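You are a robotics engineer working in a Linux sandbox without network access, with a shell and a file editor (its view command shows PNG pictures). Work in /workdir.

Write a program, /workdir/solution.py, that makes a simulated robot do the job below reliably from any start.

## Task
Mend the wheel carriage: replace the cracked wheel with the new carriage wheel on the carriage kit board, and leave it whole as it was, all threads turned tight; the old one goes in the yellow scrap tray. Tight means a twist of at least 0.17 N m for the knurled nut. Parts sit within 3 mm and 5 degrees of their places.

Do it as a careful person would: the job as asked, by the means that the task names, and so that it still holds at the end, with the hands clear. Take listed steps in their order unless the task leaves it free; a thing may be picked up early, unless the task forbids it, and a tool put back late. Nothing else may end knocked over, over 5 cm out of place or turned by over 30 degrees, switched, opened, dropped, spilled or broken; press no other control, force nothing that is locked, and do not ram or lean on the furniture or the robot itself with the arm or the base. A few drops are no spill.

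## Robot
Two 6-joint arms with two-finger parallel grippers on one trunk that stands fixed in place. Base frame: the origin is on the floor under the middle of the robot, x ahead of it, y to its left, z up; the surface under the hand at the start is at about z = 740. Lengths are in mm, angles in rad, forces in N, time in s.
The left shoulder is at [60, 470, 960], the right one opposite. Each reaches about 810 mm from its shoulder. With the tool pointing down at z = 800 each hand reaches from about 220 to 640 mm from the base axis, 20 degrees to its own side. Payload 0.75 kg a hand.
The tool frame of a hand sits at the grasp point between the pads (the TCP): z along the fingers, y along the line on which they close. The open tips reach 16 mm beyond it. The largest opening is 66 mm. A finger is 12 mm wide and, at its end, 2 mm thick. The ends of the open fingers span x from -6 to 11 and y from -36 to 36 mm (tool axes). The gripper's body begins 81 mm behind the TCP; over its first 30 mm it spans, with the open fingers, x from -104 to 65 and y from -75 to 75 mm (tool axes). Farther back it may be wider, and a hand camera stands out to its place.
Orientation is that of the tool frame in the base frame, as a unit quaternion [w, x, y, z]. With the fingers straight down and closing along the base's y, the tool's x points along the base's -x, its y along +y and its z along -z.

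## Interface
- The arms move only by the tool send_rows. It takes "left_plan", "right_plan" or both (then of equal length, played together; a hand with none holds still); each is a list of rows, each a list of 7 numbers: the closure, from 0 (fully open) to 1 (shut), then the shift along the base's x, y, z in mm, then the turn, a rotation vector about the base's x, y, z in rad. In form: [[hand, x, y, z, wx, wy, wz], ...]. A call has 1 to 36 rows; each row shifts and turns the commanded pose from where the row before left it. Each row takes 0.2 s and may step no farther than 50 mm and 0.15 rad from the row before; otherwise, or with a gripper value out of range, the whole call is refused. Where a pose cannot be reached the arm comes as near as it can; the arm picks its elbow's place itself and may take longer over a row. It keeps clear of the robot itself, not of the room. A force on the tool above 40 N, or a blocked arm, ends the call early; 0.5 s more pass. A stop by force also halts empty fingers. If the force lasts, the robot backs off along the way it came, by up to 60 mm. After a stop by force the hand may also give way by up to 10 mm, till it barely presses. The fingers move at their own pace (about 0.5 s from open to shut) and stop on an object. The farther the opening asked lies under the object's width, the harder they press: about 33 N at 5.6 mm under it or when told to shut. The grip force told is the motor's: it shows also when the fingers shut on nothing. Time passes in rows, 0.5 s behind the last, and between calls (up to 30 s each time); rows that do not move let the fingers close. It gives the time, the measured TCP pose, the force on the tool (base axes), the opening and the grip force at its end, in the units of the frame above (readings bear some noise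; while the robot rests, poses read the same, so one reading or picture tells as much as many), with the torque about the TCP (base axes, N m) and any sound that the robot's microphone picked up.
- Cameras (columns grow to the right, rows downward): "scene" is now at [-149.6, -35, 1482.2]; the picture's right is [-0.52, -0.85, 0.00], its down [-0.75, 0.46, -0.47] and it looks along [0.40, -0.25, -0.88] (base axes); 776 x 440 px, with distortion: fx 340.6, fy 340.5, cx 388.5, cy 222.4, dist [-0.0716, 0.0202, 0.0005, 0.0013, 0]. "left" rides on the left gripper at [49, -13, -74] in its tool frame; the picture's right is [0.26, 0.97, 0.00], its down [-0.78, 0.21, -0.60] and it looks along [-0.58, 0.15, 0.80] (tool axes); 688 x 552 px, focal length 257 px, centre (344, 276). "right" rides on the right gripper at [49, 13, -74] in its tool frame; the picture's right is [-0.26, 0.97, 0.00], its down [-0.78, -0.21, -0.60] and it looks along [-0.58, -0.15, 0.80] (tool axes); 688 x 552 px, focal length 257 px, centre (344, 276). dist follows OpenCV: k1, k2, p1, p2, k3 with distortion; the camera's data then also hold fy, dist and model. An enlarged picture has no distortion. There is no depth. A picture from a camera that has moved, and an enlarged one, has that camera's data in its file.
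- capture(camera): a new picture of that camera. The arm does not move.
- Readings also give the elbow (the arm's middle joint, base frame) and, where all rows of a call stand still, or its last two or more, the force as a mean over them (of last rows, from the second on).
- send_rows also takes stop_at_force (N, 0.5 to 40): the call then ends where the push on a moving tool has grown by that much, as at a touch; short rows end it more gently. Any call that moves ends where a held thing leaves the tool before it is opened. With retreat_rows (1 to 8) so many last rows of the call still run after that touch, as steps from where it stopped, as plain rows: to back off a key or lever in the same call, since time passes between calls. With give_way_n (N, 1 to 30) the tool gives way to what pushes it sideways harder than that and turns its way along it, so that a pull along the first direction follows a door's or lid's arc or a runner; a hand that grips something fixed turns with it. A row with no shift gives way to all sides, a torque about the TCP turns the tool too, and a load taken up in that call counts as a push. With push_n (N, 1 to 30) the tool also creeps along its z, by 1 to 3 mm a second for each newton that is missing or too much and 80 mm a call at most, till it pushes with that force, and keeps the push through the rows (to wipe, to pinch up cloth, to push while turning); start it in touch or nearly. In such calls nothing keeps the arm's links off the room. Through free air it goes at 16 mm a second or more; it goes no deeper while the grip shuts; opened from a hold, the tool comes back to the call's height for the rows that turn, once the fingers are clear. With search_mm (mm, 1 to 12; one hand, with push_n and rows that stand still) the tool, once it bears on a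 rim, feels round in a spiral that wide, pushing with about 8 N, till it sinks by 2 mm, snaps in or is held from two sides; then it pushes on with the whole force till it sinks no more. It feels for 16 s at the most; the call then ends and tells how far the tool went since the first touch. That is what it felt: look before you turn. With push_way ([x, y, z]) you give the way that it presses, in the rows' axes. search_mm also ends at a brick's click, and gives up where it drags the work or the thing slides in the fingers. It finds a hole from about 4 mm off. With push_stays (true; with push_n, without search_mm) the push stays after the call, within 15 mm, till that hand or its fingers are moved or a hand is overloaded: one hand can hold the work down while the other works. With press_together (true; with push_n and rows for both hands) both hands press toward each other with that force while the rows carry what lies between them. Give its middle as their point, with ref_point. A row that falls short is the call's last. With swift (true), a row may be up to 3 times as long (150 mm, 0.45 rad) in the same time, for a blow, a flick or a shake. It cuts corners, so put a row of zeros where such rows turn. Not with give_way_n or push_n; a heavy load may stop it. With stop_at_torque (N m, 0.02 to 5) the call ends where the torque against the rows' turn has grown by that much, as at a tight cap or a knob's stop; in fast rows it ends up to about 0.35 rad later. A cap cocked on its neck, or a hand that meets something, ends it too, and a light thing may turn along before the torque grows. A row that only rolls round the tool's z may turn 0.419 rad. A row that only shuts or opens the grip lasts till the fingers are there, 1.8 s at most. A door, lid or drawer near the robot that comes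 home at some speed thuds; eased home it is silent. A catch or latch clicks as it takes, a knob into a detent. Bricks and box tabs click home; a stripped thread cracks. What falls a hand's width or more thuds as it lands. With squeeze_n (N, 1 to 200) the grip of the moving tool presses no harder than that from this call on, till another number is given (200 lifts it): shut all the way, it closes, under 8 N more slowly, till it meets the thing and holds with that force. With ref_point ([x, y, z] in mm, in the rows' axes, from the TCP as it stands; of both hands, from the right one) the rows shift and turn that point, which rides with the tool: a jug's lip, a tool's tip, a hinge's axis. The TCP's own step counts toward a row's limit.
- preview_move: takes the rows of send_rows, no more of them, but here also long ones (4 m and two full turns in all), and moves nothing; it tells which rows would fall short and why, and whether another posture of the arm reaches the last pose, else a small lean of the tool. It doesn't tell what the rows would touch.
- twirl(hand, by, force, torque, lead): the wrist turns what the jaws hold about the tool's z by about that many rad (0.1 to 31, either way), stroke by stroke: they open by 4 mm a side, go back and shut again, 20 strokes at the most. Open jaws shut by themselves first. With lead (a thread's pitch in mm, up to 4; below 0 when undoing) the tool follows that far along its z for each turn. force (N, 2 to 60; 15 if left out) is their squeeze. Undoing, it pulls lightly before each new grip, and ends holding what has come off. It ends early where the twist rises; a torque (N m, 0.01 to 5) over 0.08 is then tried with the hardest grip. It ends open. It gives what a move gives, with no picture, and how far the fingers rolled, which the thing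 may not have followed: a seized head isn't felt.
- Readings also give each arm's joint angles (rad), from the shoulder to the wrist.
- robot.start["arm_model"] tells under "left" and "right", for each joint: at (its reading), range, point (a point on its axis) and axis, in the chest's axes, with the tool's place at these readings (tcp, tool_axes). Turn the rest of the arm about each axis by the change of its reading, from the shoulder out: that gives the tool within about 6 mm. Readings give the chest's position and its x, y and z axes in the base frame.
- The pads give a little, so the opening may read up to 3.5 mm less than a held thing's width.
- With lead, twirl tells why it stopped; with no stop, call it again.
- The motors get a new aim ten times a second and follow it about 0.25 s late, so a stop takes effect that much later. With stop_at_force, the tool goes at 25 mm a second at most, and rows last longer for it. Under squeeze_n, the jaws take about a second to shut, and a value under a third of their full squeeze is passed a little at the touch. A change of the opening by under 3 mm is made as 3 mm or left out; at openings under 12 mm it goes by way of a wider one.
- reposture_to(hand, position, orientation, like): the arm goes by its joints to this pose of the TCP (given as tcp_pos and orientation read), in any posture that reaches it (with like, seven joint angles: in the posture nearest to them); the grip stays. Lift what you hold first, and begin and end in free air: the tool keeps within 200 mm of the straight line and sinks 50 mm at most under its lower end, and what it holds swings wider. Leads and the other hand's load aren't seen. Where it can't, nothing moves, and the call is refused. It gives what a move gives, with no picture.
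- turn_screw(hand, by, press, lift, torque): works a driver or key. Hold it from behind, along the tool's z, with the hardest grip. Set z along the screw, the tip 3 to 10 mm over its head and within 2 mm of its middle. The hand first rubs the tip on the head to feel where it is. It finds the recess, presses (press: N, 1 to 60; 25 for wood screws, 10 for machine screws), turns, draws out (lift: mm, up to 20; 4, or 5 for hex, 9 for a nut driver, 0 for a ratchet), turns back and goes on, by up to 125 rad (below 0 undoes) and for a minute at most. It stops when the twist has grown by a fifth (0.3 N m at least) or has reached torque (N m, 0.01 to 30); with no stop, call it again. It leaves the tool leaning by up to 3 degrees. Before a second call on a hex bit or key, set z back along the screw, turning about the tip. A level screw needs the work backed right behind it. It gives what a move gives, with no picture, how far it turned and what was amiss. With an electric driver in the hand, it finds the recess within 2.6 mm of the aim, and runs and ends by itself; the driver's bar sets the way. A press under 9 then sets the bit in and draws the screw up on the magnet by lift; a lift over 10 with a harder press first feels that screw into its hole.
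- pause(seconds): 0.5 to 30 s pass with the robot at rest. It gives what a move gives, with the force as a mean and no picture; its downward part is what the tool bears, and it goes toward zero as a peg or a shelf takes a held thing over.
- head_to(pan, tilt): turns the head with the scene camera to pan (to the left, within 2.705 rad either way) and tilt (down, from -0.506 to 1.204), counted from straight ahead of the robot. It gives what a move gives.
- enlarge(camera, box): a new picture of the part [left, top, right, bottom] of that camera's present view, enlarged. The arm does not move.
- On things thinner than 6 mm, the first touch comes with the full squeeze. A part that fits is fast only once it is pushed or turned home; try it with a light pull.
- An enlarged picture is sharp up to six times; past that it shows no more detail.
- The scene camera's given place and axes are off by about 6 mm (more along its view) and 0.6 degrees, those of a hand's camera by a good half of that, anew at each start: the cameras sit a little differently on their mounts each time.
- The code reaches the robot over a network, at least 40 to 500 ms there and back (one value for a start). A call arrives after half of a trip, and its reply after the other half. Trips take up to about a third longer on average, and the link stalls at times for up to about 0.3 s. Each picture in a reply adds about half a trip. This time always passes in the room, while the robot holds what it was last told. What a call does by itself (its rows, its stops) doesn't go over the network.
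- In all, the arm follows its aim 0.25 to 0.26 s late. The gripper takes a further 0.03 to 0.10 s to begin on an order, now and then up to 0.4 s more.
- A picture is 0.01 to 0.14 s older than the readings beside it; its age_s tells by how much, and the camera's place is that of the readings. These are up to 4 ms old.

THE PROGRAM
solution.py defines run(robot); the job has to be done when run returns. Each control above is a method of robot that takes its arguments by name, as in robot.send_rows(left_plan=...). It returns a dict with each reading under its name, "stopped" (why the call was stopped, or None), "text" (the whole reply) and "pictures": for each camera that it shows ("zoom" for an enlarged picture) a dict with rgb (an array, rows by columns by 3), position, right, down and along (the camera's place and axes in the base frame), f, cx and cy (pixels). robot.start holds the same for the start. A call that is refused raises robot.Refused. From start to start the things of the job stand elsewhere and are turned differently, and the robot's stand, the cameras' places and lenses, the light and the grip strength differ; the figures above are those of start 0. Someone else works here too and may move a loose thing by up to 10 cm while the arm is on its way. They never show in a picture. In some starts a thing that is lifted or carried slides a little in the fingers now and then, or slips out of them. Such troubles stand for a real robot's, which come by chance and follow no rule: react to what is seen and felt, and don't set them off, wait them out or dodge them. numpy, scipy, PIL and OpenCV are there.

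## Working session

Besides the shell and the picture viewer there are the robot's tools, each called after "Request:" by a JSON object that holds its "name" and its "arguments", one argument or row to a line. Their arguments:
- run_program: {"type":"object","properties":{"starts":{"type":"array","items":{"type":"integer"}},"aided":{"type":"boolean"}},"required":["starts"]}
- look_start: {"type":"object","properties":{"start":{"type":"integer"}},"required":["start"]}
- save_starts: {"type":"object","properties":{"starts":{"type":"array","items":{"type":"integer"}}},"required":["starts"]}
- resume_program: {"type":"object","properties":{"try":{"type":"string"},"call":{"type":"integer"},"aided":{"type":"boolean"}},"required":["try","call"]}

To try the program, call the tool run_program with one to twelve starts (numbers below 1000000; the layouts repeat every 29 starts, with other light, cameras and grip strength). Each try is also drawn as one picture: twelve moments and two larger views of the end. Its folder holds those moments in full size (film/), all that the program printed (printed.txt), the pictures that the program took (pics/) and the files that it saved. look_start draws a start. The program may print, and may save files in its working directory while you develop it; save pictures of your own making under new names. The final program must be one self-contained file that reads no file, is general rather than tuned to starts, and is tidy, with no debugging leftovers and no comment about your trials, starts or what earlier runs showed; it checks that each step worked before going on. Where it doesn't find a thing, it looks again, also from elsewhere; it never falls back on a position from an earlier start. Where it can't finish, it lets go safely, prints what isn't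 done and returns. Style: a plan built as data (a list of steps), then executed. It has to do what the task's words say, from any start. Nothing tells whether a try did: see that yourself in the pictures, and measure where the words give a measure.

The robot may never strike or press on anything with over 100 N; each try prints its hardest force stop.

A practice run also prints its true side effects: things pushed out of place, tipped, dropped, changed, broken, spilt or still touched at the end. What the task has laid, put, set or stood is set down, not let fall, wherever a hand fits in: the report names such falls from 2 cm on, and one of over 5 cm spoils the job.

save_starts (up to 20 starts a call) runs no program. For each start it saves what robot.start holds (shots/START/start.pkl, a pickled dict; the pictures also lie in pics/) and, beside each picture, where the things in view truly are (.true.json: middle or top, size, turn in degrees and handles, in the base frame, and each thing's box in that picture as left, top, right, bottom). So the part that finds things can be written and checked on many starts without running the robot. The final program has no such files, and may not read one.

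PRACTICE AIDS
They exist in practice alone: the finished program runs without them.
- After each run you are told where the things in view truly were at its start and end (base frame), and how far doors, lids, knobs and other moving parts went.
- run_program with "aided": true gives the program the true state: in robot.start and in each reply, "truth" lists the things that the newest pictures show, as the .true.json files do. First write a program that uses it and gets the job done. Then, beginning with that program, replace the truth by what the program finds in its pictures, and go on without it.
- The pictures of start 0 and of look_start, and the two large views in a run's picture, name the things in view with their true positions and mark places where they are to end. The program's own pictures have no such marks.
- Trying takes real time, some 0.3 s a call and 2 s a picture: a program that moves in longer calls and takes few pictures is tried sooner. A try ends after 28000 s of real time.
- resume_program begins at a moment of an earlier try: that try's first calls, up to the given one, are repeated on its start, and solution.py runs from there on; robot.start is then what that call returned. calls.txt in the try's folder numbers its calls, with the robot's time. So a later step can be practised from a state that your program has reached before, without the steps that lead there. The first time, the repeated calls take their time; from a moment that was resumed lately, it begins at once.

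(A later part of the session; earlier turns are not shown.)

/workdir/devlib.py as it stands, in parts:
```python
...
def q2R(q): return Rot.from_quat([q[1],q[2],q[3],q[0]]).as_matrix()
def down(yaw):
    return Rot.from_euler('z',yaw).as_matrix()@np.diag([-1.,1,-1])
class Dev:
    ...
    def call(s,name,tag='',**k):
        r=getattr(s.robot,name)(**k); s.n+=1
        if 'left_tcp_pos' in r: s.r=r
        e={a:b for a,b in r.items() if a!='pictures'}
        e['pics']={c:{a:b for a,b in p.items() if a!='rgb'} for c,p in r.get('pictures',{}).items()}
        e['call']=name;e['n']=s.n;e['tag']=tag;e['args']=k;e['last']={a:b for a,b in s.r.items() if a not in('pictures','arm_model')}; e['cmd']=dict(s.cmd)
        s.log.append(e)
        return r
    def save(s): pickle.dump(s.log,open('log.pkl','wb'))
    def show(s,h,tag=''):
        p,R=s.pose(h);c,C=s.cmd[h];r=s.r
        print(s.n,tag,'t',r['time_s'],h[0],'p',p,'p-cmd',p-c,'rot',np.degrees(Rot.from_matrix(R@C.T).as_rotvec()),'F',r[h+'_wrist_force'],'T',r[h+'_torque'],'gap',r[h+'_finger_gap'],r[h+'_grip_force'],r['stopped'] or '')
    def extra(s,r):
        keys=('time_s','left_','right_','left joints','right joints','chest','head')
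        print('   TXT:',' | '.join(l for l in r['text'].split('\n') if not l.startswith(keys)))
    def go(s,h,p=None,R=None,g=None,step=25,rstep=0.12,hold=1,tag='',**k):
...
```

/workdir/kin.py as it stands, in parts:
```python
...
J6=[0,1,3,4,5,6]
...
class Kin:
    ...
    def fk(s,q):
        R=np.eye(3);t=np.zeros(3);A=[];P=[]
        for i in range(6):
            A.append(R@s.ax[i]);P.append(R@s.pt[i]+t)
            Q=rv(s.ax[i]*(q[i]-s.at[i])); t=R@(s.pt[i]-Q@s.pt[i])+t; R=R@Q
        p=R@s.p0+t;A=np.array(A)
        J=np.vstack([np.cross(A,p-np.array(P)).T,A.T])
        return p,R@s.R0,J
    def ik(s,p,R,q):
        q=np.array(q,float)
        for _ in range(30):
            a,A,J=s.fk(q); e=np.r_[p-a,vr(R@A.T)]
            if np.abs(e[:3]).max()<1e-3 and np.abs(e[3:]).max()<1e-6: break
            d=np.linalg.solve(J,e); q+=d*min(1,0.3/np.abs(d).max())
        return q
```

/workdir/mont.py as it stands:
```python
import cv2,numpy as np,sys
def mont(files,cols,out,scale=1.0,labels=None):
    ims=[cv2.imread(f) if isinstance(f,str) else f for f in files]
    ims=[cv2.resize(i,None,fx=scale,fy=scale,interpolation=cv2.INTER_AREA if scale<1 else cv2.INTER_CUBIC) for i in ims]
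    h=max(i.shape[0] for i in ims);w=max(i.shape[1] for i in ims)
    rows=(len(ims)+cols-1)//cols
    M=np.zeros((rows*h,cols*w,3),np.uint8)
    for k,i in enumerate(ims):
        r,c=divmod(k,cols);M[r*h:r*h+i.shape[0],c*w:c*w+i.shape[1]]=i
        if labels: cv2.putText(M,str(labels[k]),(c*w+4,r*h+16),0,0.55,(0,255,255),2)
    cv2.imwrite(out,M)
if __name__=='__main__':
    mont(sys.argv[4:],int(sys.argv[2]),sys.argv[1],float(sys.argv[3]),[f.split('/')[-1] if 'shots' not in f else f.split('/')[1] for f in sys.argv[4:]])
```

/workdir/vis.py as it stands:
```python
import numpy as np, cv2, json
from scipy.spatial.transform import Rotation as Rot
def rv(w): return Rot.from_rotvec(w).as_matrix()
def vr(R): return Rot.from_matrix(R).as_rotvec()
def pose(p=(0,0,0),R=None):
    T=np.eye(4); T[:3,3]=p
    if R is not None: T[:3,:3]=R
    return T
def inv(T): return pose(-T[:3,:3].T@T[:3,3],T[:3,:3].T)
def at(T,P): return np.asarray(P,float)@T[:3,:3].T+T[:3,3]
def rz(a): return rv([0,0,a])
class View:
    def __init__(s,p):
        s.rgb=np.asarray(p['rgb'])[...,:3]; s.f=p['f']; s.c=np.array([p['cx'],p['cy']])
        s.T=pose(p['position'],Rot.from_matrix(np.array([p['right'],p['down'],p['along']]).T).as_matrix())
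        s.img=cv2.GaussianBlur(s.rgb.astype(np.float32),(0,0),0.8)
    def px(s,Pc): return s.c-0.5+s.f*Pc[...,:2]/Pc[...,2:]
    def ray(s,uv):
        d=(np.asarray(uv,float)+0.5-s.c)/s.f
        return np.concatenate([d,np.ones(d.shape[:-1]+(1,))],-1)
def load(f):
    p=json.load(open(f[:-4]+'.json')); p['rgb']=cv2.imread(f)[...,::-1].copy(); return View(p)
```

View /workdir/v/a.png

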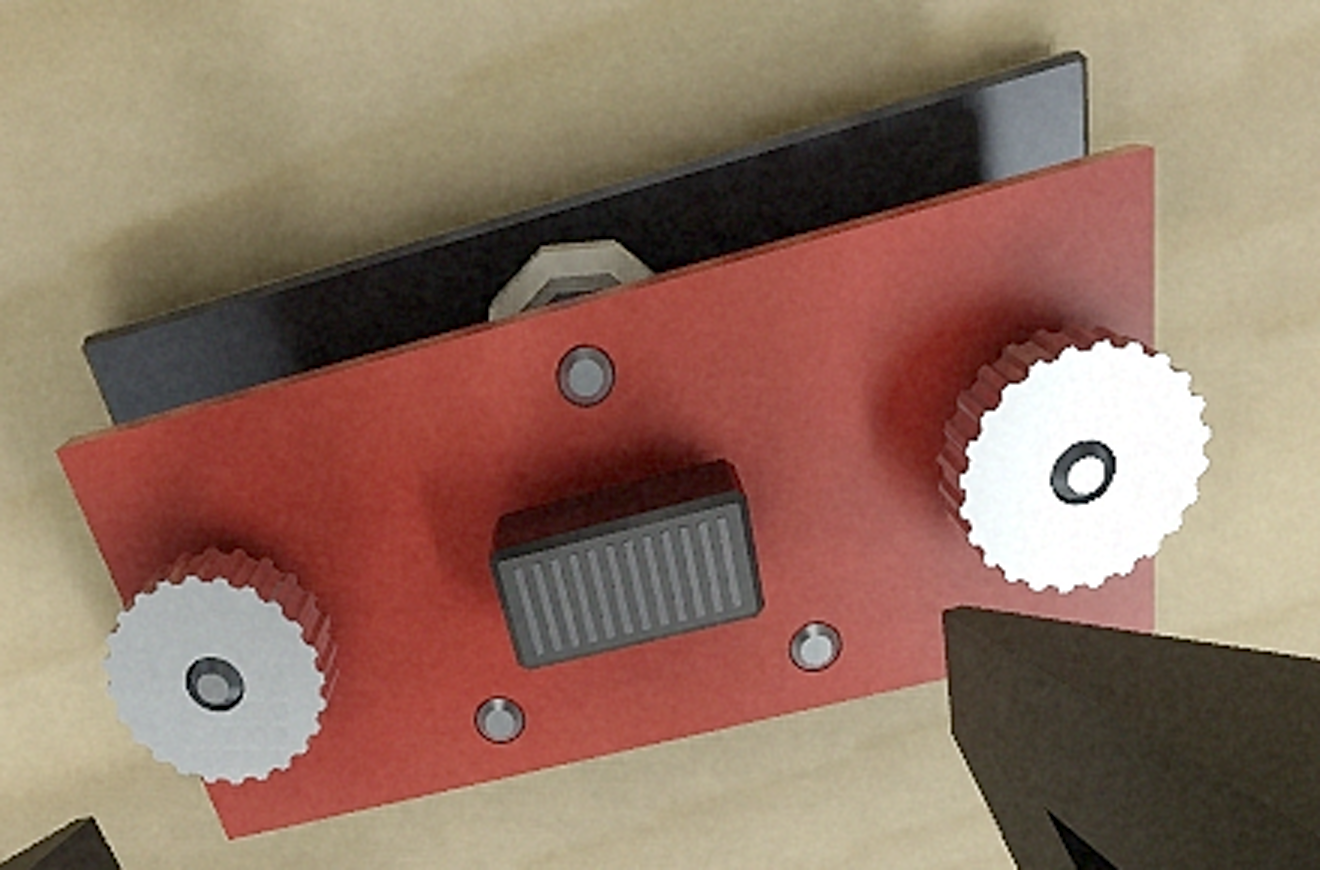

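```bash
cd /workdir; cat > an4.py <<'E'
from vis import *
from scipy.optimize import least_squares
np.set_printoptions(precision=2,suppress=True)
v=load('runs/004_start26/pics/010_zoom.png')
uv=np.array([(58,452),(1153,152),(231,839),(586,376),(499,720),(815,646),(215,684),(1083,472)]); cv=lambda a:(np.array(a)+.5)/3-.5+[160,30]
uv=cv(uv)
P=np.array([(60,-26,33),(-60,-26,33),(60,26,33),(0,-19,33),(20,18,33),(-20,18,33),(48,0,47),(-48,0,47)],float)
W=pose([376,-31,752],rz(-np.pi/2))
T0=inv(v.T)@W
def f(x):
    Q=P.copy(); Q[3,1]=x[6];Q[4:6,1]=x[7];Q[4,0]=x[8];Q[5,0]=-x[8];Q[6:,2]=x[9]
    return (v.px(at(T0@pose(x[:3],rv(x[3:6])),Q))-uv).ravel()
r=least_squares(f,[0]*6+[-19,18,20,47]);x=r.x;print(x,r.fun)
T=T0@pose(x[:3],rv(x[3:6])); C=W@inv(T); print('cam true',C[:3,3],'read',v.T[:3,3],'rot err',np.degrees(vr(C[:3,:3]@v.T[:3,:3].T)))
E=C@inv(v.T); print('tcp true',at(E,[374.7,-32.8,863.8]))
def bp(u,z):
    Ti=inv(T);d=v.ray(cv(u))@Ti[:3,:3].T;return Ti[:3,3]+d*(z-Ti[2,3])/d[2]
for u in [(492,556),(745,490),(766,612),(522,670)]: print('grip',bp(u,47),bp(u,48))
for u in [(84,348),(1085,60)]: print('plate',[bp(u,z) for z in (4,5,6)])
for u in [(557,376),(615,376),(104,660),(326,684),(186,684),(244,684)]: print(bp(u,33),bp(u,47))
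E
python3 an4.py
```

```text
[ -6.26   8.92   0.45   0.07   0.01  -0.01 -19.18  17.72  20.08  46.92] [ 0.13 -0.36 -0.2  -0.7  -0.37  0.48  0.03 -0.01  0.13 -0.24  0.21  0.16
  0.42 -0.01 -0.33  0.76]
cam true [328.82 -25.55 940.67] read [325.3 -20.6 937.6] rot err [-0.52  3.82  0.4 ]
tcp true [373.28 -38.1  863.85]
grip [13.5  -6.56 47.  ] [13.37 -6.85 48.  ]
grip [-13.99  -6.86  47.  ] [-13.93  -7.14  48.  ]
grip [-14.04   6.65  47.  ] [-13.98   6.27  48.  ]
grip [13.7   6.71 47.  ] [13.57  6.33 48.  ]
plate [array([ 63.24, -33.03,   4.  ]), array([ 62.87, -33.11,   5.  ]), array([ 62.5 , -33.19,   6.  ])]
plate [array([-62.7 , -33.13,   4.  ]), array([-62.39, -33.2 ,   5.  ]), array([-62.08, -33.28,   6.  ])]
[  3.1  -19.95  33.  ] [  2.33 -22.4   47.  ]
[ -3.07 -18.41  33.  ] [ -3.29 -20.99  47.  ]
[65.62 -1.67 33.  ] [59.23 -5.76 47.  ]
[39.88  7.94 33.  ] [35.8   2.99 47.  ]
[56.95  3.73 33.  ] [51.34 -0.85 47.  ]
[49.87  5.47 33.  ] [44.89  0.74 47.  ]
```

```bash
cd /workdir
cat > dev2.py <<'E'
W6=np.array([6,12,9,2,2,5])*1e-3
class Dev2(Dev):
    def __init__(s,robot):
        super().__init__(robot); s.K={h:Kin(robot.start,h) for h in('left','right')}
    def q(s,h): return s.K[h].ik(*s.pose(h),np.array(s.r[h+'_joint angles'])[J6])
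    def qpath(s,h,Q,tag='',**k):
        c,C=s.cmd[h]; rows=[]
        for q in Q:
            p,R,_=s.K[h].fk(q); rows.append([float(x) for x in (s.g[h],*(p-c),*vr(R@C.T))]); c,C=p,R
        s.cmd[h]=(c,C)
        r=s.call('send_rows',tag,**{h+'_plan':rows},**k); s.show(h,tag); return r
    def qc(s,h): return s.K[h].ik(*s.cmd[h],s.q(h))
    def dither(s,h,amps=(1.7,-1.5,1.35,-1.2,1.05,-.9,.75,-.6),rep=2,tag='dither'):
        q=s.qc(h); sg=np.array([1,1,-1,1,1,1])
        return s.qpath(h,[q+a*W6*sg for a in amps for _ in range(rep)]+[q,q],tag)
    def to(s,h,p,R,**k):
        a,A=s.pose(h);c,C=s.cmd[h]
        s.go(h,c+np.array(p)-a,R@A.T@C,hold=0,**k); s.dither(h); print('     err',s.pose(h)[0]-p)
E
cat > e3.py <<'E'
def run(robot):
    d=Dev2(robot)
    h='right'
    d.go('left',[250,330,1050])
    E=rv(np.radians([-0.52,3.82,0.4])); off=np.array([-1.4,-5.3,0])
    R=E.T@down(0)
    d.dither(h)
    d.to(h,[376,-79,850]-off,R,g=0.35)
    d.to(h,[376,-79,830]-off,R)
    d.to(h,[376,-79,830]-off,R)
    d.dither(h,rep=1,tag='fast')
    d.dither(h,rep=1,tag='fast')
    d.call('capture',camera=h)
    d.to(h,[376,-79,810]-off,R)
    d.to(h,[376,-79,804]-off,R)
    d.call('enlarge',camera=h,box=[194,106,494,346])
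    for i in range(3):
        r=d.call('twirl',hand=h,by=-3,force=15,lead=-1); d.show(h,'twirl'); d.extra(r); print([(t['name'],t['centre'],t['yaw']) for t in r['truth'] if 'nut' in t['name'] or 'plate' in t['name']])
        r=d.call('capture',camera=h); print([(t['name'],t['centre'],t['yaw']) for t in r['truth'] if 'nut' in t['name'] or 'plate' in t['name']])
    d.save()
E
cat devlib.py kin.py dev2.py e3.py > solution.py
```

```text
(no output)
```

Request:
{"name": "run_program", "arguments": {
  "starts": [26],
  "aided": true
}}

```text
start 26: the program ran to its end; ended at 143 s after 22 calls; force stops 0; side effects: none; picture: runs/006_start26/film.png
truly, at the start (base frame, mm): carriage plate middle [376.0, -31.0, 776.0], turned -90.0 degrees; carriage wheel middle [359.0, -176.0, 766.0], turned -86.0 degrees; carriage cover middle [376.0, -31.0, 789.0], turned -90.0 degrees; knurled nut middle [376.0, 17.0, 792.0], turned -90.0 degrees; knurled nut middle [376.0, -79.0, 792.0], turned -90.0 degrees; cracked wheel middle [357.0, -31.0, 772.0], turned -90.0 degrees; yellow scrap tray top [477.0, -155.0, 756.0], turned -87.0 degrees; scrap tray middle [477.0, -155.0, 765.0], turned -87.0 degrees; carriage kit board middle [390.0, -34.0, 752.0], turned -86.0 degrees
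truly, at the end (base frame, mm): carriage plate middle [375.0, -35.0, 776.0], turned -91.0 degrees; carriage wheel middle [359.0, -176.0, 766.0], turned -86.0 degrees; carriage cover middle [375.0, -35.0, 789.0], turned -91.0 degrees; knurled nut middle [376.0, 13.0, 792.0], turned -91.0 degrees; knurled nut middle [374.0, -83.0, 793.0], turned 87.0 degrees; cracked wheel middle [356.0, -34.0, 772.0], turned -91.0 degrees; yellow scrap tray top [477.0, -155.0, 756.0], turned -87.0 degrees; carriage kit board middle [390.0, -34.0, 752.0], turned -86.0 degrees; scrap tray middle [477.0, -155.0, 765.0], turned -87.0 degrees; leaflet middle [724.0, -86.0, 873.0], turned -96.0 degrees
ither t 26.1 r p [377.8 -72.7 828.5] p-cmd [-1.9 -3.1 -7.1] rot [-0.78  0.22  0.38] F [0.0, 1.1, -0.8] T [-0.01, -0.01, 0.04] gap 42.9 0.1 
     err [ 0.4  1.  -1.5]
9 fast t 29.0 r p [377.6 -72.8 828. ] p-cmd [-2.1 -3.2 -7.6] rot [-0.89  0.22  0.26] F [3.2, 3.5, -1.2] T [-0.09, 0.02, -0.01] gap 42.9 0.1 
10 fast t 31.9 r p [377.1 -72.3 828.2] p-cmd [-2.6 -2.7 -7.4] rot [-0.77  0.22  0.26] F [1.4, 2.0, -1.5] T [0.06, -0.04, -0.02] gap 42.9 0.0 
12  t 33.6 r p [379.2 -69.7 820.2] p-cmd [-0.8  1.3  2.8] rot [-0.04 -0.43  0.34] F [0.0, 1.3, 2.2] T [-0.05, 0.04, -0.01] gap 42.9 0.0 
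13 dither t 38.1 r p [378.  -73.9 810.3] p-cmd [-2.  -2.9 -7.1] rot [-0.6   0.03  0.21] F [2.4, 2.4, -0.5] T [-0.03, -0.01, -0.02] gap 42.9 0.0 
     err [ 0.6 -0.2  0.3]
14  t 39.2 r p [378.7 -73.4 810.1] p-cmd [-0.7 -2.6 -1. ] rot [-0.32 -0.39  0.16] F [-0.2, -0.5, 1.0] T [-0.01, 0.01, 0.03] gap 42.9 0.0 
15 dither t 43.7 r p [376.5 -74.2 805.6] p-cmd [-2.9 -3.4 -5.5] rot [-0.67  0.18  0.26] F [-0.4, -0.9, -0.4] T [-0.07, 0.0, 0.01] gap 42.9 0.0 
     err [-0.9 -0.5  1.6]
17 twirl t 56.3 r p [370.9 -71.8 806. ] p-cmd [-8.5 -1.  -5.1] rot [-11.23  -2.73 171.18] F [-1.3, -2.1, 0.9] T [0.02, -0.07, -0.08] gap 37.2 0.1 
   TXT: fingers rolled: -3.002 | strokes: 2
[('carriage plate', [375.0, -33.0, 776.0], -91.0), ('knurled nut', [376.0, 15.0, 792.0], -91.0), ('knurled nut', [375.0, -81.0, 792.0], 68.0)]
[('carriage plate', [375.0, -33.0, 776.0], -91.0), ('knurled nut', [376.0, 15.0, 792.0], -91.0), ('knurled nut', [375.0, -81.0, 792.0], 68.0)]
19 twirl t 85.6 r p [369.2 -72.6 806.7] p-cmd [-10.2  -1.8  -4.4] rot [ -9.48  -2.48 161.92] F [-0.2, 1.6, 0.2] T [-0.03, 0.0, -0.01] gap 37.2 0.1 
   TXT: fingers rolled: -3.002 | strokes: 3
[('carriage plate', [374.0, -34.0, 776.0], -92.0), ('knurled nut', [376.0, 14.0, 792.0], -92.0), ('knurled nut', [372.0, -82.0, 793.0], -124.0)]
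[('carriage plate', [374.0, -34.0, 776.0], -92.0), ('knurled nut', [376.0, 14.0, 792.0], -92.0), ('knurled nut', [372.0, -82.0, 793.0], -124.0)]
21 twirl t 142.7 r p [371.  -69.7 807.8] p-cmd [-8.4  1.1 -3.3] rot [ -5.87  -0.63 103.79] F [0.5, 1.0, 0.2] T [-0.06, 0.05, -0.04] gap 66.0 0.1 
   TXT: fingers rolled: -3.002 | strokes: 4
[('carriage plate', [375.0, -35.0, 776.0], -91.0), ('knurled nut', [376.0, 13.0, 792.0], -91.0), ('knurled nut', [374.0, -83.0, 793.0], 87.0)]
[('carriage plate', [375.0, -35.0, 776.0], -91.0), ('knurled nut', [376.0, 13.0, 792.0], -91.0), ('knurled nut', [374.0, -83.0, 793.0], 87.0)]
```

```bash
cd /workdir; cut -c1-330 runs/006_start26/printed.txt | head -22; cd runs/006_start26/pics; python3 /workdir/mont.py /workdir/v/a.png 3 0.8 $(ls *.png | grep -v ^000)
```

```text
1  t 3.1 l p [ 250.1  330.9 1057.1] p-cmd [0.1 0.9 7.1] rot [-0.69 -0.23  0.  ] F [2.4, -3.4, 1.6] T [-0.02, -0.01, 0.07] gap 66.0 0.1 
2 dither t 7.6 r p [ 349.7 -228.3 1038.2] p-cmd [ 0.1 -0.1 -1.2] rot [-0.11  0.46  0.23] F [1.2, -0.3, -0.2] T [-0.06, 0.0, -0.05] gap 66.0 0.0 
3  t 10.5 r p [374.7 -79.5 849.5] p-cmd [-2.6 -5.9 -1.7] rot [-0.64  0.38  0.03] F [-3.5, -6.8, 0.4] T [-0.06, 0.08, 0.05] gap 42.9 0.1 
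4 dither t 15.0 r p [374.  -77.2 844.8] p-cmd [-3.3 -3.6 -6.4] rot [-0.76  0.38  0.14] F [0.0, 0.9, -0.6] T [-0.03, -0.03, 0.03] gap 42.9 0.0 
     err [-3.4 -3.5 -5.2]
5  t 16.1 r p [375.4 -73.6 833.6] p-cmd [-5.3 -3.5 -2.8] rot [-0.71  0.19  0.09] F [-5.0, -5.2, 1.0] T [-0.02, 0.04, -0.08] gap 42.9 0.0 
6 dither t 20.6 r p [378.4 -74.2 830.8] p-cmd [-2.3 -4.1 -5.6] rot [-0.6   0.18  0.21] F [-2.9, -3.4, -1.0] T [0.02, 0.04, 0.0] gap 42.9 0.1 
     err [ 1.  -0.5  0.8]
7  t 21.6 r p [377.8 -74.9 830.6] p-cmd [-1.9 -5.3 -5. ] rot [-0.77  0.11  0.26] F [-3.2, -4.4, 0.8] T [0.06, 0.02, 0.07] gap 42.9 0.1 
8 dither t 26.1 r p [377.8 -72.7 828.5] p-cmd [-1.9 -3.1 -7.1] rot [-0.78  0.22  0.38] F [0.0, 1.1, -0.8] T [-0.01, -0.01, 0.04] gap 42.9 0.1 
     err [ 0.4  1.  -1.5]
9 fast t 29.0 r p [377.6 -72.8 828. ] p-cmd [-2.1 -3.2 -7.6] rot [-0.89  0.22  0.26] F [3.2, 3.5, -1.2] T [-0.09, 0.02, -0.01] gap 42.9 0.1 
10 fast t 31.9 r p [377.1 -72.3 828.2] p-cmd [-2.6 -2.7 -7.4] rot [-0.77  0.22  0.26] F [1.4, 2.0, -1.5] T [0.06, -0.04, -0.02] gap 42.9 0.0 
12  t 33.6 r p [379.2 -69.7 820.2] p-cmd [-0.8  1.3  2.8] rot [-0.04 -0.43  0.34] F [0.0, 1.3, 2.2] T [-0.05, 0.04, -0.01] gap 42.9 0.0 
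13 dither t 38.1 r p [378.  -73.9 810.3] p-cmd [-2.  -2.9 -7.1] rot [-0.6   0.03  0.21] F [2.4, 2.4, -0.5] T [-0.03, -0.01, -0.02] gap 42.9 0.0 
     err [ 0.6 -0.2  0.3]
14  t 39.2 r p [378.7 -73.4 810.1] p-cmd [-0.7 -2.6 -1. ] rot [-0.32 -0.39  0.16] F [-0.2, -0.5, 1.0] T [-0.01, 0.01, 0.03] gap 42.9 0.0 
15 dither t 43.7 r p [376.5 -74.2 805.6] p-cmd [-2.9 -3.4 -5.5] rot [-0.67  0.18  0.26] F [-0.4, -0.9, -0.4] T [-0.07, 0.0, 0.01] gap 42.9 0.0 
     err [-0.9 -0.5  1.6]
17 twirl t 56.3 r p [370.9 -71.8 806. ] p-cmd [-8.5 -1.  -5.1] rot [-11.23  -2.73 171.18] F [-1.3, -2.1, 0.9] T [0.02, -0.07, -0.08] gap 37.2 0.1 
   TXT: fingers rolled: -3.002 | strokes: 2
[('carriage plate', [375.0, -33.0, 776.0], -91.0), ('knurled nut', [376.0, 15.0, 792.0], -91.0), ('knurled nut', [375.0, -81.0, 792.0], 68.0)]
```

View /workdir/v/a.png

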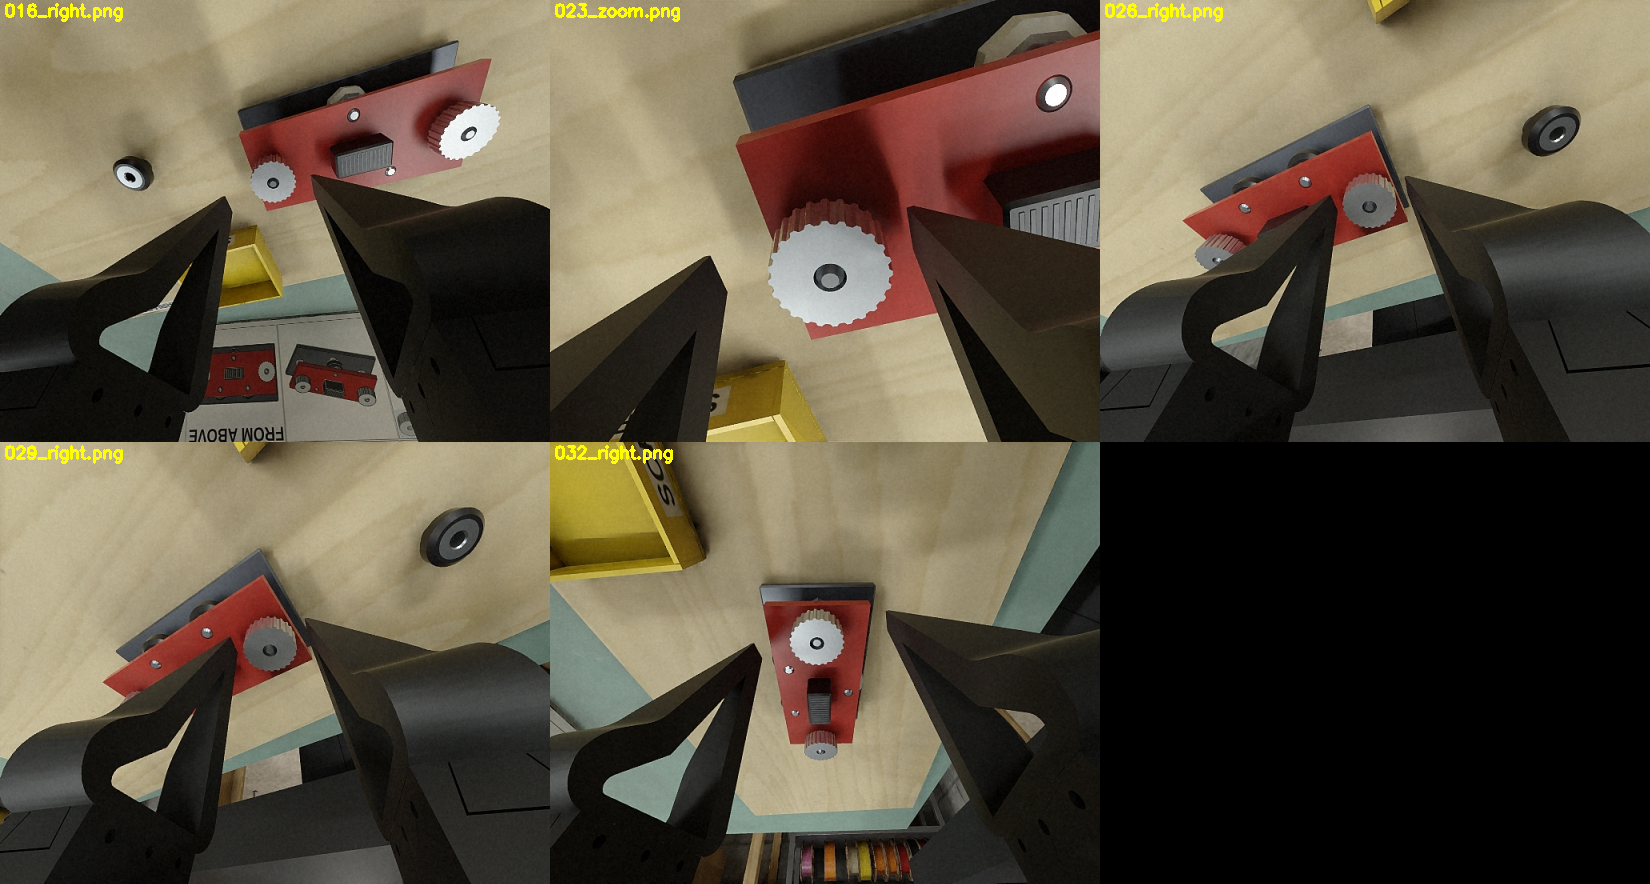

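```bash
cd /workdir
python3 - <<'E'
import cv2,numpy as np
from mont import mont
P='runs/004_start26/pics/'
def cr(f,x0,y0,x1,y1,k):
    im=cv2.imread(P+f)[y0:y1,x0:x1]; im=cv2.resize(im,None,fx=k,fy=k,interpolation=cv2.INTER_CUBIC); return (255*(im/255.)**0.55).astype(np.uint8)
mont([cr('022_zoom.png',0,0,688,552,1),cr('027_zoom.png',0,0,688,552,1),cr('021_right.png',0,0,688,552,1),cr('026_right.png',0,0,688,552,1)],2,'v/a.png')
E
cat runs/004_start26/pics/02[27]_zoom.json
```

```text
{"position": [325.0, -21.0, 920.4], "right": [0.2515, 0.9676, -0.0223], "down": [0.7806, -0.1892, 0.5957], "along": [0.5722, -0.1673, -0.8029], "f": 883.6, "cx": 344.0, "cy": 276.0, "age_s": 0.041}{"position": [309.2, -161.5, 889.2], "right": [0.2571, 0.9663, 0.0079], "down": [0.7696, -0.2096, 0.6032], "along": [0.5846, -0.149, -0.7976], "f": 883.6, "cx": 344.0, "cy": 551.2, "age_s": 0.019}
```

View /workdir/v/a.png

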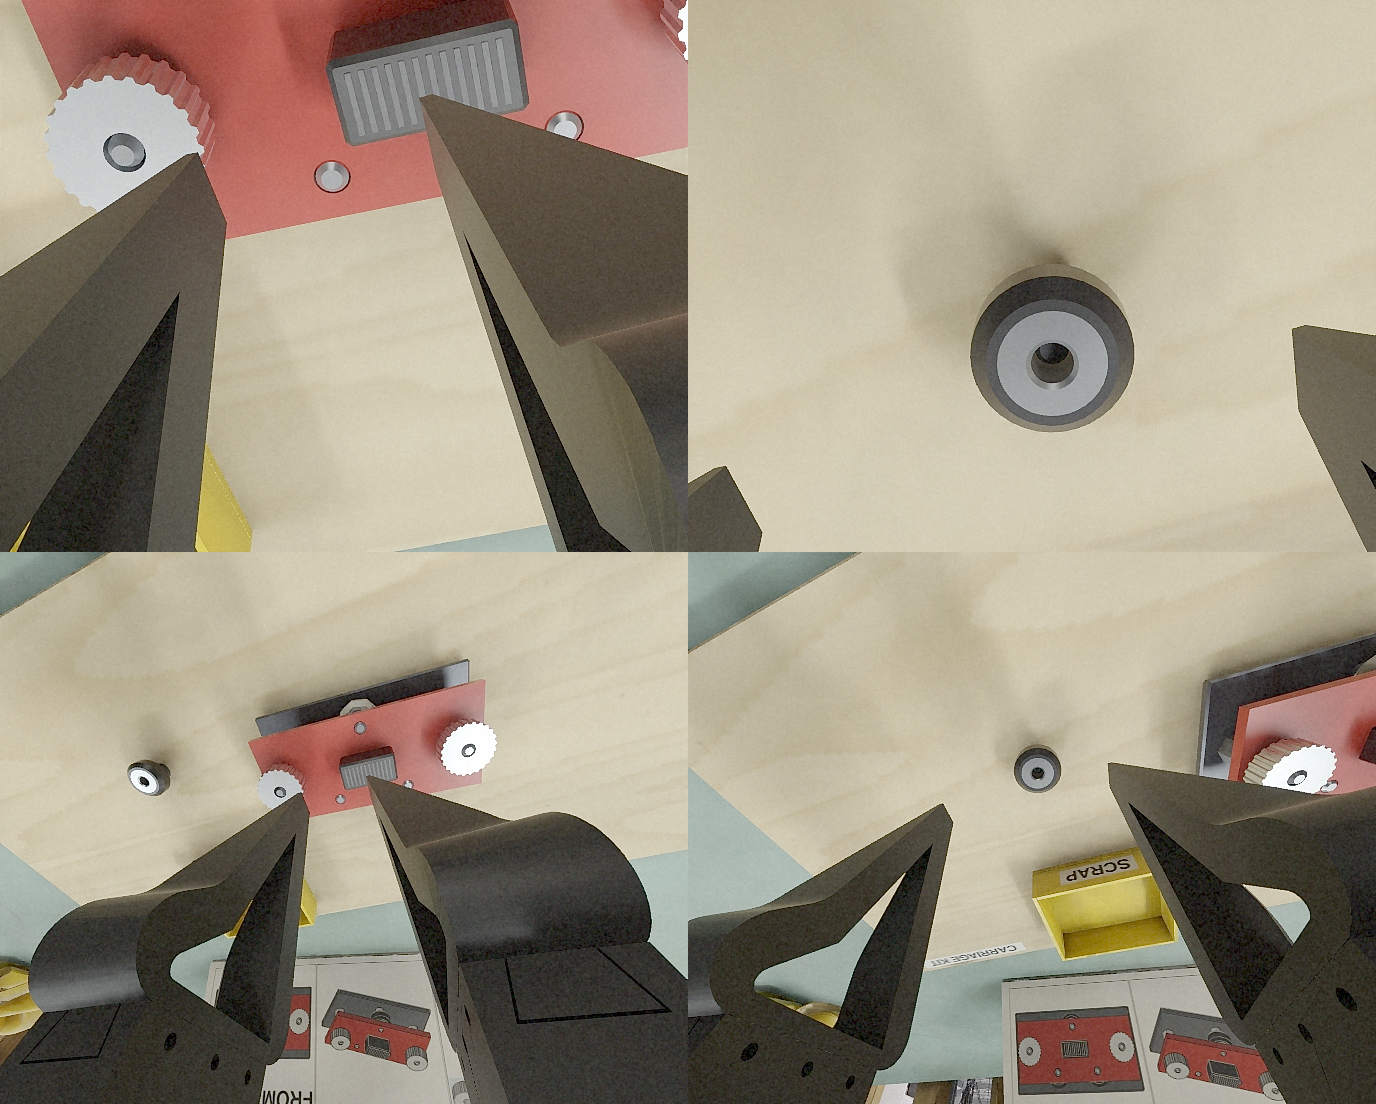

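```bash
cd /workdir; cat > an5.py <<'E'
from vis import *
import pickle
from devlib import q2R
from scipy.optimize import least_squares
np.set_printoptions(precision=3,suppress=True)
M={}
for h in('left','right'):
    Ts=[]
    for s in range(29):
        st=pickle.load(open(f'shots/{s}/start.pkl','rb')); v=View(st['pictures'][h])
        m=st['arm_model'][h]
        T=inv(pose(st[h+'_tcp_pos'],q2R(st[h+'_orientation'])))@v.T; Ts.append(np.r_[T[:3,3],vr(T[:3,:3])])
    Ts=np.array(Ts); print(h,Ts.mean(0).round(4).tolist(),Ts.std(0)); M[h]=pose(Ts.mean(0)[:3],rv(Ts.mean(0)[3:]))
P='runs/004_start26/pics/'
a=load(P+'022_zoom.png');b=load(P+'027_zoom.png');c=load(P+'021_right.png');d=load(P+'026_right.png')
obs=[(a,26,-1,0,(197,153)),(a,26,-1,1,(227,223)),(a,26,1,0,(420,97)),(b,66,-1,0,(38,467)),(b,66,-1,1,(74,533)),(b,66,1,0,(605,329)),(b,66,1,1,(611,410)),
 (c,26,-1,2,(279,505)),(d,66,-1,2,(205,508)),(c,26,1,3,(428,306)),(a,26,1,3,(556,346))]
def f(x):
    V=x[:6].reshape(2,3); o=[]
    for v,g,sg,i,uv in obs[:7]:
        p=V[i]*[1,sg,1]+[0,sg*g/2+x[6],0]
        o+=list(v.px(at(inv(M['right']),p))-uv)
    return o
r=least_squares(f,[5,0,16,-5,0,16,0]);print(r.x,r.fun);dy=r.x[6]
def bp(v,uv,y):
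    T=M['right'];dd=T[:3,:3]@v.ray(uv);return T[:3,3]+dd*(y+dy-T[1,3])/dd[1]
for v,g,uv in[(a,26,(197,153)),(a,26,(227,223)),(a,26,(195,551)),(c,26,(279,500)),(d,66,(205,500)),(a,26,(0,380)),(d,66,(62,405))]: print(uv,bp(v,uv,-g/2))
# outer near ridge: line through two views
L=[(a,26,-1,(190,154)),(a,26,-1,(0,277)),(a,26,1,(430,95)),(a,26,1,(687,177)),(d,66,-1,(252,253)),(d,66,-1,(100,345)),(d,66,1,(425,212)),(d,66,1,(600,238)),(c,26,-1,(200,308))]
def f2(x):
    o=[]
    for v,g,sg,uv in L:
        Q=np.array([[x[0],x[1],16],[x[2],x[3],-30]])*[1,sg,1]+[0,sg*g/2+dy,0]
        u=v.px(at(inv(M['right']),Q)); t=(u[1]-u[0])/np.linalg.norm(u[1]-u[0]); e=np.array(uv)-u[0]; o.append(t[0]*e[1]-t[1]*e[0])
    return o
r=least_squares(f2,[5,1,20,20]);print(r.x,r.fun)
E
python3 an5.py
```

```text
left [48.6016, -12.9091, -73.9546, -0.5438, -0.4185, 1.2639] [0.697 0.637 0.282 0.001 0.001 0.001]
right [48.5318, 12.9071, -74.6114, -0.4487, -0.5821, 1.7596] [0.399 0.306 0.42  0.001 0.002 0.001]
[ 5.448  0.039 14.904 -4.281 -0.175 14.508 -2.732] [ 0.206 -0.702 -0.124 -0.299  0.631  1.386 -0.59  -0.943 -0.06  -0.358 -0.213  0.15   0.109  0.618]
(197, 153) [  5.508 -15.732  14.614]
(227, 223) [ -4.651 -15.732  15.057]
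(195, 551) [-10.067 -15.732 -28.034]
(279, 500) [-10.75  -15.732 -60.608]
(205, 500) [-15.099 -35.732 -58.578]
(0, 380) [ 19.04  -15.732 -36.666]
(62, 405) [ 23.124 -35.732 -56.038]
[ 5.246  0.777 13.679 22.22 ] [-1.061  3.406 -0.125  0.339 -1.384 -2.93   1.408  0.245 -1.148]
```

```bash
cd /workdir; cat >> vis.py <<'E'

RED=np.array([1,-1,0],np.float32); GREY=np.array([-1,0,1],np.float32); LIGHT=np.array([1,1,1],np.float32)/3
def box(x,y,z0,z1,c=(0,0)):
    return np.array([(c[0]+i*x,c[1]+j*y,z) for z in {z0,z1} for i in(-1,1) for j in(-1,1)],float)
def disc(r,z,c=(0,0),n=48):
    a=np.arange(n)*2*np.pi/n
    return np.c_[c[0]+r*np.cos(a),c[1]+r*np.sin(a),np.full(n,z)]
def hull(view,T,verts):
    uv=view.px(at(T,verts))
    idx=cv2.convexHull(uv.astype(np.float32),returnPoints=False)[:,0]
    return idx,uv[idx]
def outline(view,T,verts,step=4):
    idx,a=hull(view,T,verts); d=np.roll(a,-1,0)-a; ln=np.linalg.norm(d,axis=1)+1e-9; cum=np.cumsum(ln)
    s=np.arange(step/2,cum[-1],max(step,cum[-1]/500)); k=np.searchsorted(cum,s); fr=1-(cum[k]-s)/ln[k]
    A=verts[idx]; P=A[k]+fr[:,None]*(np.roll(A,-1,0)-A)[k]
    n=np.c_[d[:,1],-d[:,0]][k]/ln[k,None]
    n*=np.sign(((a[k]-a.mean(0))*n).sum(1))[:,None]
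    return P,n
def paint(mask,view,T,verts,grow):
    if at(T,verts)[:,2].min()<3: return
    pts=[np.round(np.clip(hull(view,T,verts)[1],-2e4,2e4)).astype(np.int32)]
    cv2.fillPoly(mask,pts,1); cv2.polylines(mask,pts,True,1,max(1,int(2*grow)))
def edges(view,uv,n,colour,reach):
    s=np.arange(-reach-2,reach+2.01,0.5); t=np.c_[-n[:,1],n[:,0]]; prof=0
    for o in(-1.5,0,1.5):
        g=(uv[:,None]+s[None,:,None]*n[:,None]+o*t[:,None]).astype(np.float32)
        prof=prof+cv2.remap(view.img,g[...,0],g[...,1],cv2.INTER_LINEAR,borderMode=cv2.BORDER_REPLICATE)@colour/3
    g=prof[:,:-6]-prof[:,6:]; s=s[3:-3]
    k=np.argmax((g*np.exp(-0.5*(s/reach)**2))[:,1:-1],1)+1; i=np.arange(len(k))
    a,b,c=g[i,k-1],g[i,k],g[i,k+1]
    return s[k]+0.5*np.clip(0.5*(a-c)/np.minimum(a-2*b+c,-1e-6),-1,1),b
def match(view,T,parts,blocked,reach,keep=None):
    mask=blocked.copy(); H,W=mask.shape; out=[]
    for ip,(verts,colour,solid) in enumerate(parts):
        if colour is not None and at(T,verts)[:,2].min()>3:
            P,n=outline(view,T,verts); uv=view.px(at(T,P)); ij=np.round(uv).astype(int)
            ok=(ij[:,0]>2)&(ij[:,0]<W-3)&(ij[:,1]>2)&(ij[:,1]<H-3)
            ok[ok]=mask[ij[ok,1],ij[ok,0]]==0
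            if keep: ok&=keep(P)
            if ok.any():
                P,n,uv=P[ok],n[ok],uv[ok]; off,st=edges(view,uv,n,colour,reach)
                w=np.clip(st/max(0.6*np.percentile(st,70),12),0,1)**2*(st>5)
                out.append(np.c_[P,n,uv+off[:,None]*n,w,np.full(len(w),ip)])
        if solid: paint(mask,view,T,verts,3+reach/3)
    return np.vstack(out) if out else np.zeros((0,9))
def fit(view,T0,parts,blocked,sigma,reaches,keep=None):
    T=T0.copy(); info=np.diag(1/np.array(sigma,float)**2)
    for reach in reaches:
        m=match(view,T,parts,blocked,reach,keep)
        if len(m)<12: return T,0,m,None
        P,n,q,w0=m[:,:3],m[:,3:5],m[:,5:7],m[:,7]
        for it in range(5):
            C=at(T,P); r=((view.px(C)-q)*n).sum(1)
            w=w0*np.clip(1-(r/max(1.8,reach*(1.2-0.17*it)))**2,0,1)**2/(4+reach**2/2)
            G=view.f/C[:,2:]*np.c_[n,-(n*C[:,:2]).sum(1)/C[:,2]]@T[:3,:3]
            J=np.c_[G,np.cross(P,G)]; D=inv(T0)@T
            A=(J.T*w)@J+info
            x=np.linalg.solve(A,-(J.T*w)@r-info@np.r_[D[:3,3],vr(D[:3,:3])])
            T=T@pose(x[:3],rv(x[3:]))
    r=((view.px(at(T,P))-q)*n).sum(1)
    return T,float(np.mean((np.abs(r)<1.5)&(w0>0.2))),m,np.sqrt(np.diag(np.linalg.inv(A)))
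def draw(view,T,m,k=1):
    im=cv2.resize(view.rgb[...,::-1].copy(),None,fx=k,fy=k,interpolation=cv2.INTER_CUBIC)
    if len(m):
        uv=view.px(at(T,m[:,:3])); r=((uv-m[:,5:7])*m[:,3:5]).sum(1)
        for u,e,w in zip(uv,r,m[:,7]): cv2.circle(im,tuple(np.round((u+.5)*k-.5).astype(int)),1,(0,255,0) if abs(e)<1.5 and w>.2 else (255,0,255),-1)
    return im
MOUNT={'left':pose([48.6,-12.9,-74.3],rv([-0.5438,-0.4185,1.2639])),'right':pose([48.6,12.9,-74.3],rv([-0.4487,-0.5821,1.7596]))}
FP=[5.2,-4.6,15.0,1.0,-9.0,13.0,17.0,0.0]
def finger(gap,side,fp=None,back=-20):
    xa,xb,zt,th,xf,xo,yo,dg=fp if fp is not None else FP
    tip=np.array([(xa,0,zt),(xb,0,zt),(xa,th,zt),(xb,th,zt)]); root=np.array([(xo,0,-20),(xf,0,-20),(xo,yo,-20),(xf,yo,-20)])
    V=np.vstack([tip,tip+(root-tip)*(zt-back)/(zt+20)])
    return (V+[0,gap/2+dg,0])*[1,side,1]
E
cat > cal1.py <<'E'
from vis import *
import pickle
from devlib import q2R
from mont import mont
from scipy.optimize import least_squares
np.set_printoptions(precision=2,suppress=True,linewidth=170)
S=[]
for s in range(29):
    st=pickle.load(open(f'shots/{s}/start.pkl','rb'))
    for h in('left','right'): S.append(dict(key=(s,h),h=h,v=View(st['pictures'][h]),gap=66.))
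P='runs/004_start26/pics/'
for f,g in[('022_zoom',26),('027_zoom',66),('021_right',26),('026_right',66),('010_zoom',66),('017_right',0)]: S.append(dict(key=(26,'right'),h='right',v=load(P+f+'.png'),gap=g))
P='runs/006_start26/pics/'
for f,g in[('016_right',42.9),('023_zoom',42.9),('026_right',37.2)]: S.append(dict(key=(26,'right'),h='right',v=load(P+f+'.png'),gap=g))
S=[e for e in S if e['gap']>0]
fp=np.array(FP)
keys=sorted({e['key'] for e in S}); X={k:np.zeros(6) for k in keys}
def TT(e): x=X[e['key']]; return inv(MOUNT[e['h']])@pose(x[:3],rv(x[3:]))
keep=lambda P:P[:,2]>-12
for e in S[:58]:
    parts=[(finger(e['gap'],s,fp),-LIGHT,True) for s in(-1,1)]
    T,sc,m,sd=fit(e['v'],TT(e),parts,np.zeros((552,688),np.uint8),[3,3,3,.001,.001,.001],[20,12,8,5,3],keep)
    X[e['key']][:3]=(MOUNT[e['h']]@T)[:3,3]
for rnd,reach in enumerate([8,5,4,3,3]):
    for e in S:
        e['m']=match(e['v'],TT(e),[(finger(e['gap'],s,fp),-LIGHT,False) for s in(-1,1)],np.zeros((552,688),np.uint8),reach*(2 if e['v'].f>400 else 1),keep)
        m=e['m']; e['seg']=[]
        for k,sd in enumerate((-1,1)):
            V=finger(e['gap'],sd,fp); idx,_=hull(e['v'],TT(e),V); a=V[idx];b=np.roll(a,-1,0)
            for p in m[m[:,8]==k]:
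                t=np.clip(((p[:3]-a)*(b-a)).sum(1)/((b-a)**2).sum(1),0,1); j=np.argmin(np.linalg.norm(a+t[:,None]*(b-a)-p[:3],axis=1))
                e['seg'].append((8*k+idx[j],8*k+idx[(j+1)%len(idx)],t[j]))
        e['seg']=np.array(e['seg'])
    def res(e,fp,x):
        V=np.vstack([finger(e['gap'],s,fp) for s in(-1,1)]); g=e['seg']; Pp=V[g[:,0].astype(int)]*(1-g[:,2:])+V[g[:,1].astype(int)]*g[:,2:]
        m=e['m']; return ((e['v'].px(at(inv(MOUNT[e['h']])@pose(x[:3],rv(x[3:])),Pp))-m[:,5:7])*m[:,3:5]).sum(1)*np.sqrt(m[:,7])
    for it in range(4):
        n=8+6*len(keys);A=np.zeros((n,n));g=np.zeros(n);rs=[]
        for e in S:
            x=X[e['key']];r=res(e,fp,x);w=1/(1+(r/0.7)**2)**2;J=[];rs.append(r)
            for i in range(8): d=fp.copy();d[i]+=1e-3;J.append((res(e,d,x)-r)/1e-3)
            for i in range(6): d=x.copy();d[i]+=1e-4;J.append((res(e,fp,d)-r)/1e-4)
            J=np.array(J);ii=np.r_[0:8,8+6*keys.index(e['key'])+np.arange(6)];A[np.ix_(ii,ii)]+=(J*w)@J.T;g[ii]+=(J*w)@r
        pr=np.r_[np.full(8,1e-2),np.tile([1/4]*3+[1/.005**2]*3,len(keys))];cur=np.r_[fp-FP,np.concatenate([X[k] for k in keys])]
        d=-np.linalg.solve(A+np.diag(pr),g+pr*cur);fp+=d[:8]
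        for i,k in enumerate(keys): X[k]=X[k]+d[8+6*i:14+6*i]
    print(fp,np.median(np.abs(np.concatenate(rs))))
XX=np.array([X[k] for k in keys]);print(XX.mean(0),XX.std(0)*[1,1,1,57,57,57],np.abs(XX).max(0)); print(X[(26,'right')])
print([round(float(np.mean(np.abs(r)<.7)),2) for r in rs])
mont([draw(e['v'],TT(e),e['m']) for e in (S[58],S[59],S[-2])]+[draw(e['v'],TT(e),e['m'],2)[250:802,350:1038] for e in (S[4],S[9],S[20])],3,'v/a.png',0.9)
E
time python3 cal1.py
```

```text
[ 8.03 -2.23 16.5   1.38 -6.14 15.93 15.6   0.14] 0.14597328097992932
[ 8.02 -2.22 16.52  1.38 -5.92 15.98 15.5   0.11] 0.13288310638742695
[ 8.   -2.23 16.58  1.39 -5.84 15.99 15.46  0.1 ] 0.13097452460524764
[ 7.99 -2.25 16.64  1.38 -5.83 16.01 15.43  0.11] 0.12947606311563314
[ 7.99 -2.26 16.68  1.36 -5.84 16.02 15.42  0.11] 0.13050158477728158
[ 0.01 -0.23 -0.    0.    0.   -0.  ] [2.77 2.29 2.95 0.16 0.09 0.18] [6.38 5.38 6.59 0.01 0.   0.01]
[-2.58 -2.58 -0.77  0.01 -0.    0.01]
[0.88, 0.89, 0.8, 0.79, 0.87, 0.88, 0.85, 0.87, 0.81, 0.84, 0.88, 0.71, 0.86, 0.87, 0.77, 0.82, 0.88, 0.88, 0.85, 0.8, 0.82, 0.89, 0.81, 0.8, 0.9, 0.87, 0.9, 0.72, 0.7, 0.87, 0.8, 0.82, 0.88, 0.87, 0.9, 0.86, 0.81, 0.76, 0.81, 0.88, 0.82, 0.84, 0.83, 0.85, 0.86, 0.86, 0.81, 0.78, 0.88, 0.88, 0.88, 0.74, 0.79, 0.81, 0.85, 0.88, 0.87, 0.82, 0.81, 1.0, 0.95, 0.85, 0.79, 0.81, 0.67, 0.73]
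real	0m4.574s
user	0m4.156s
sys	0m0.478s
```

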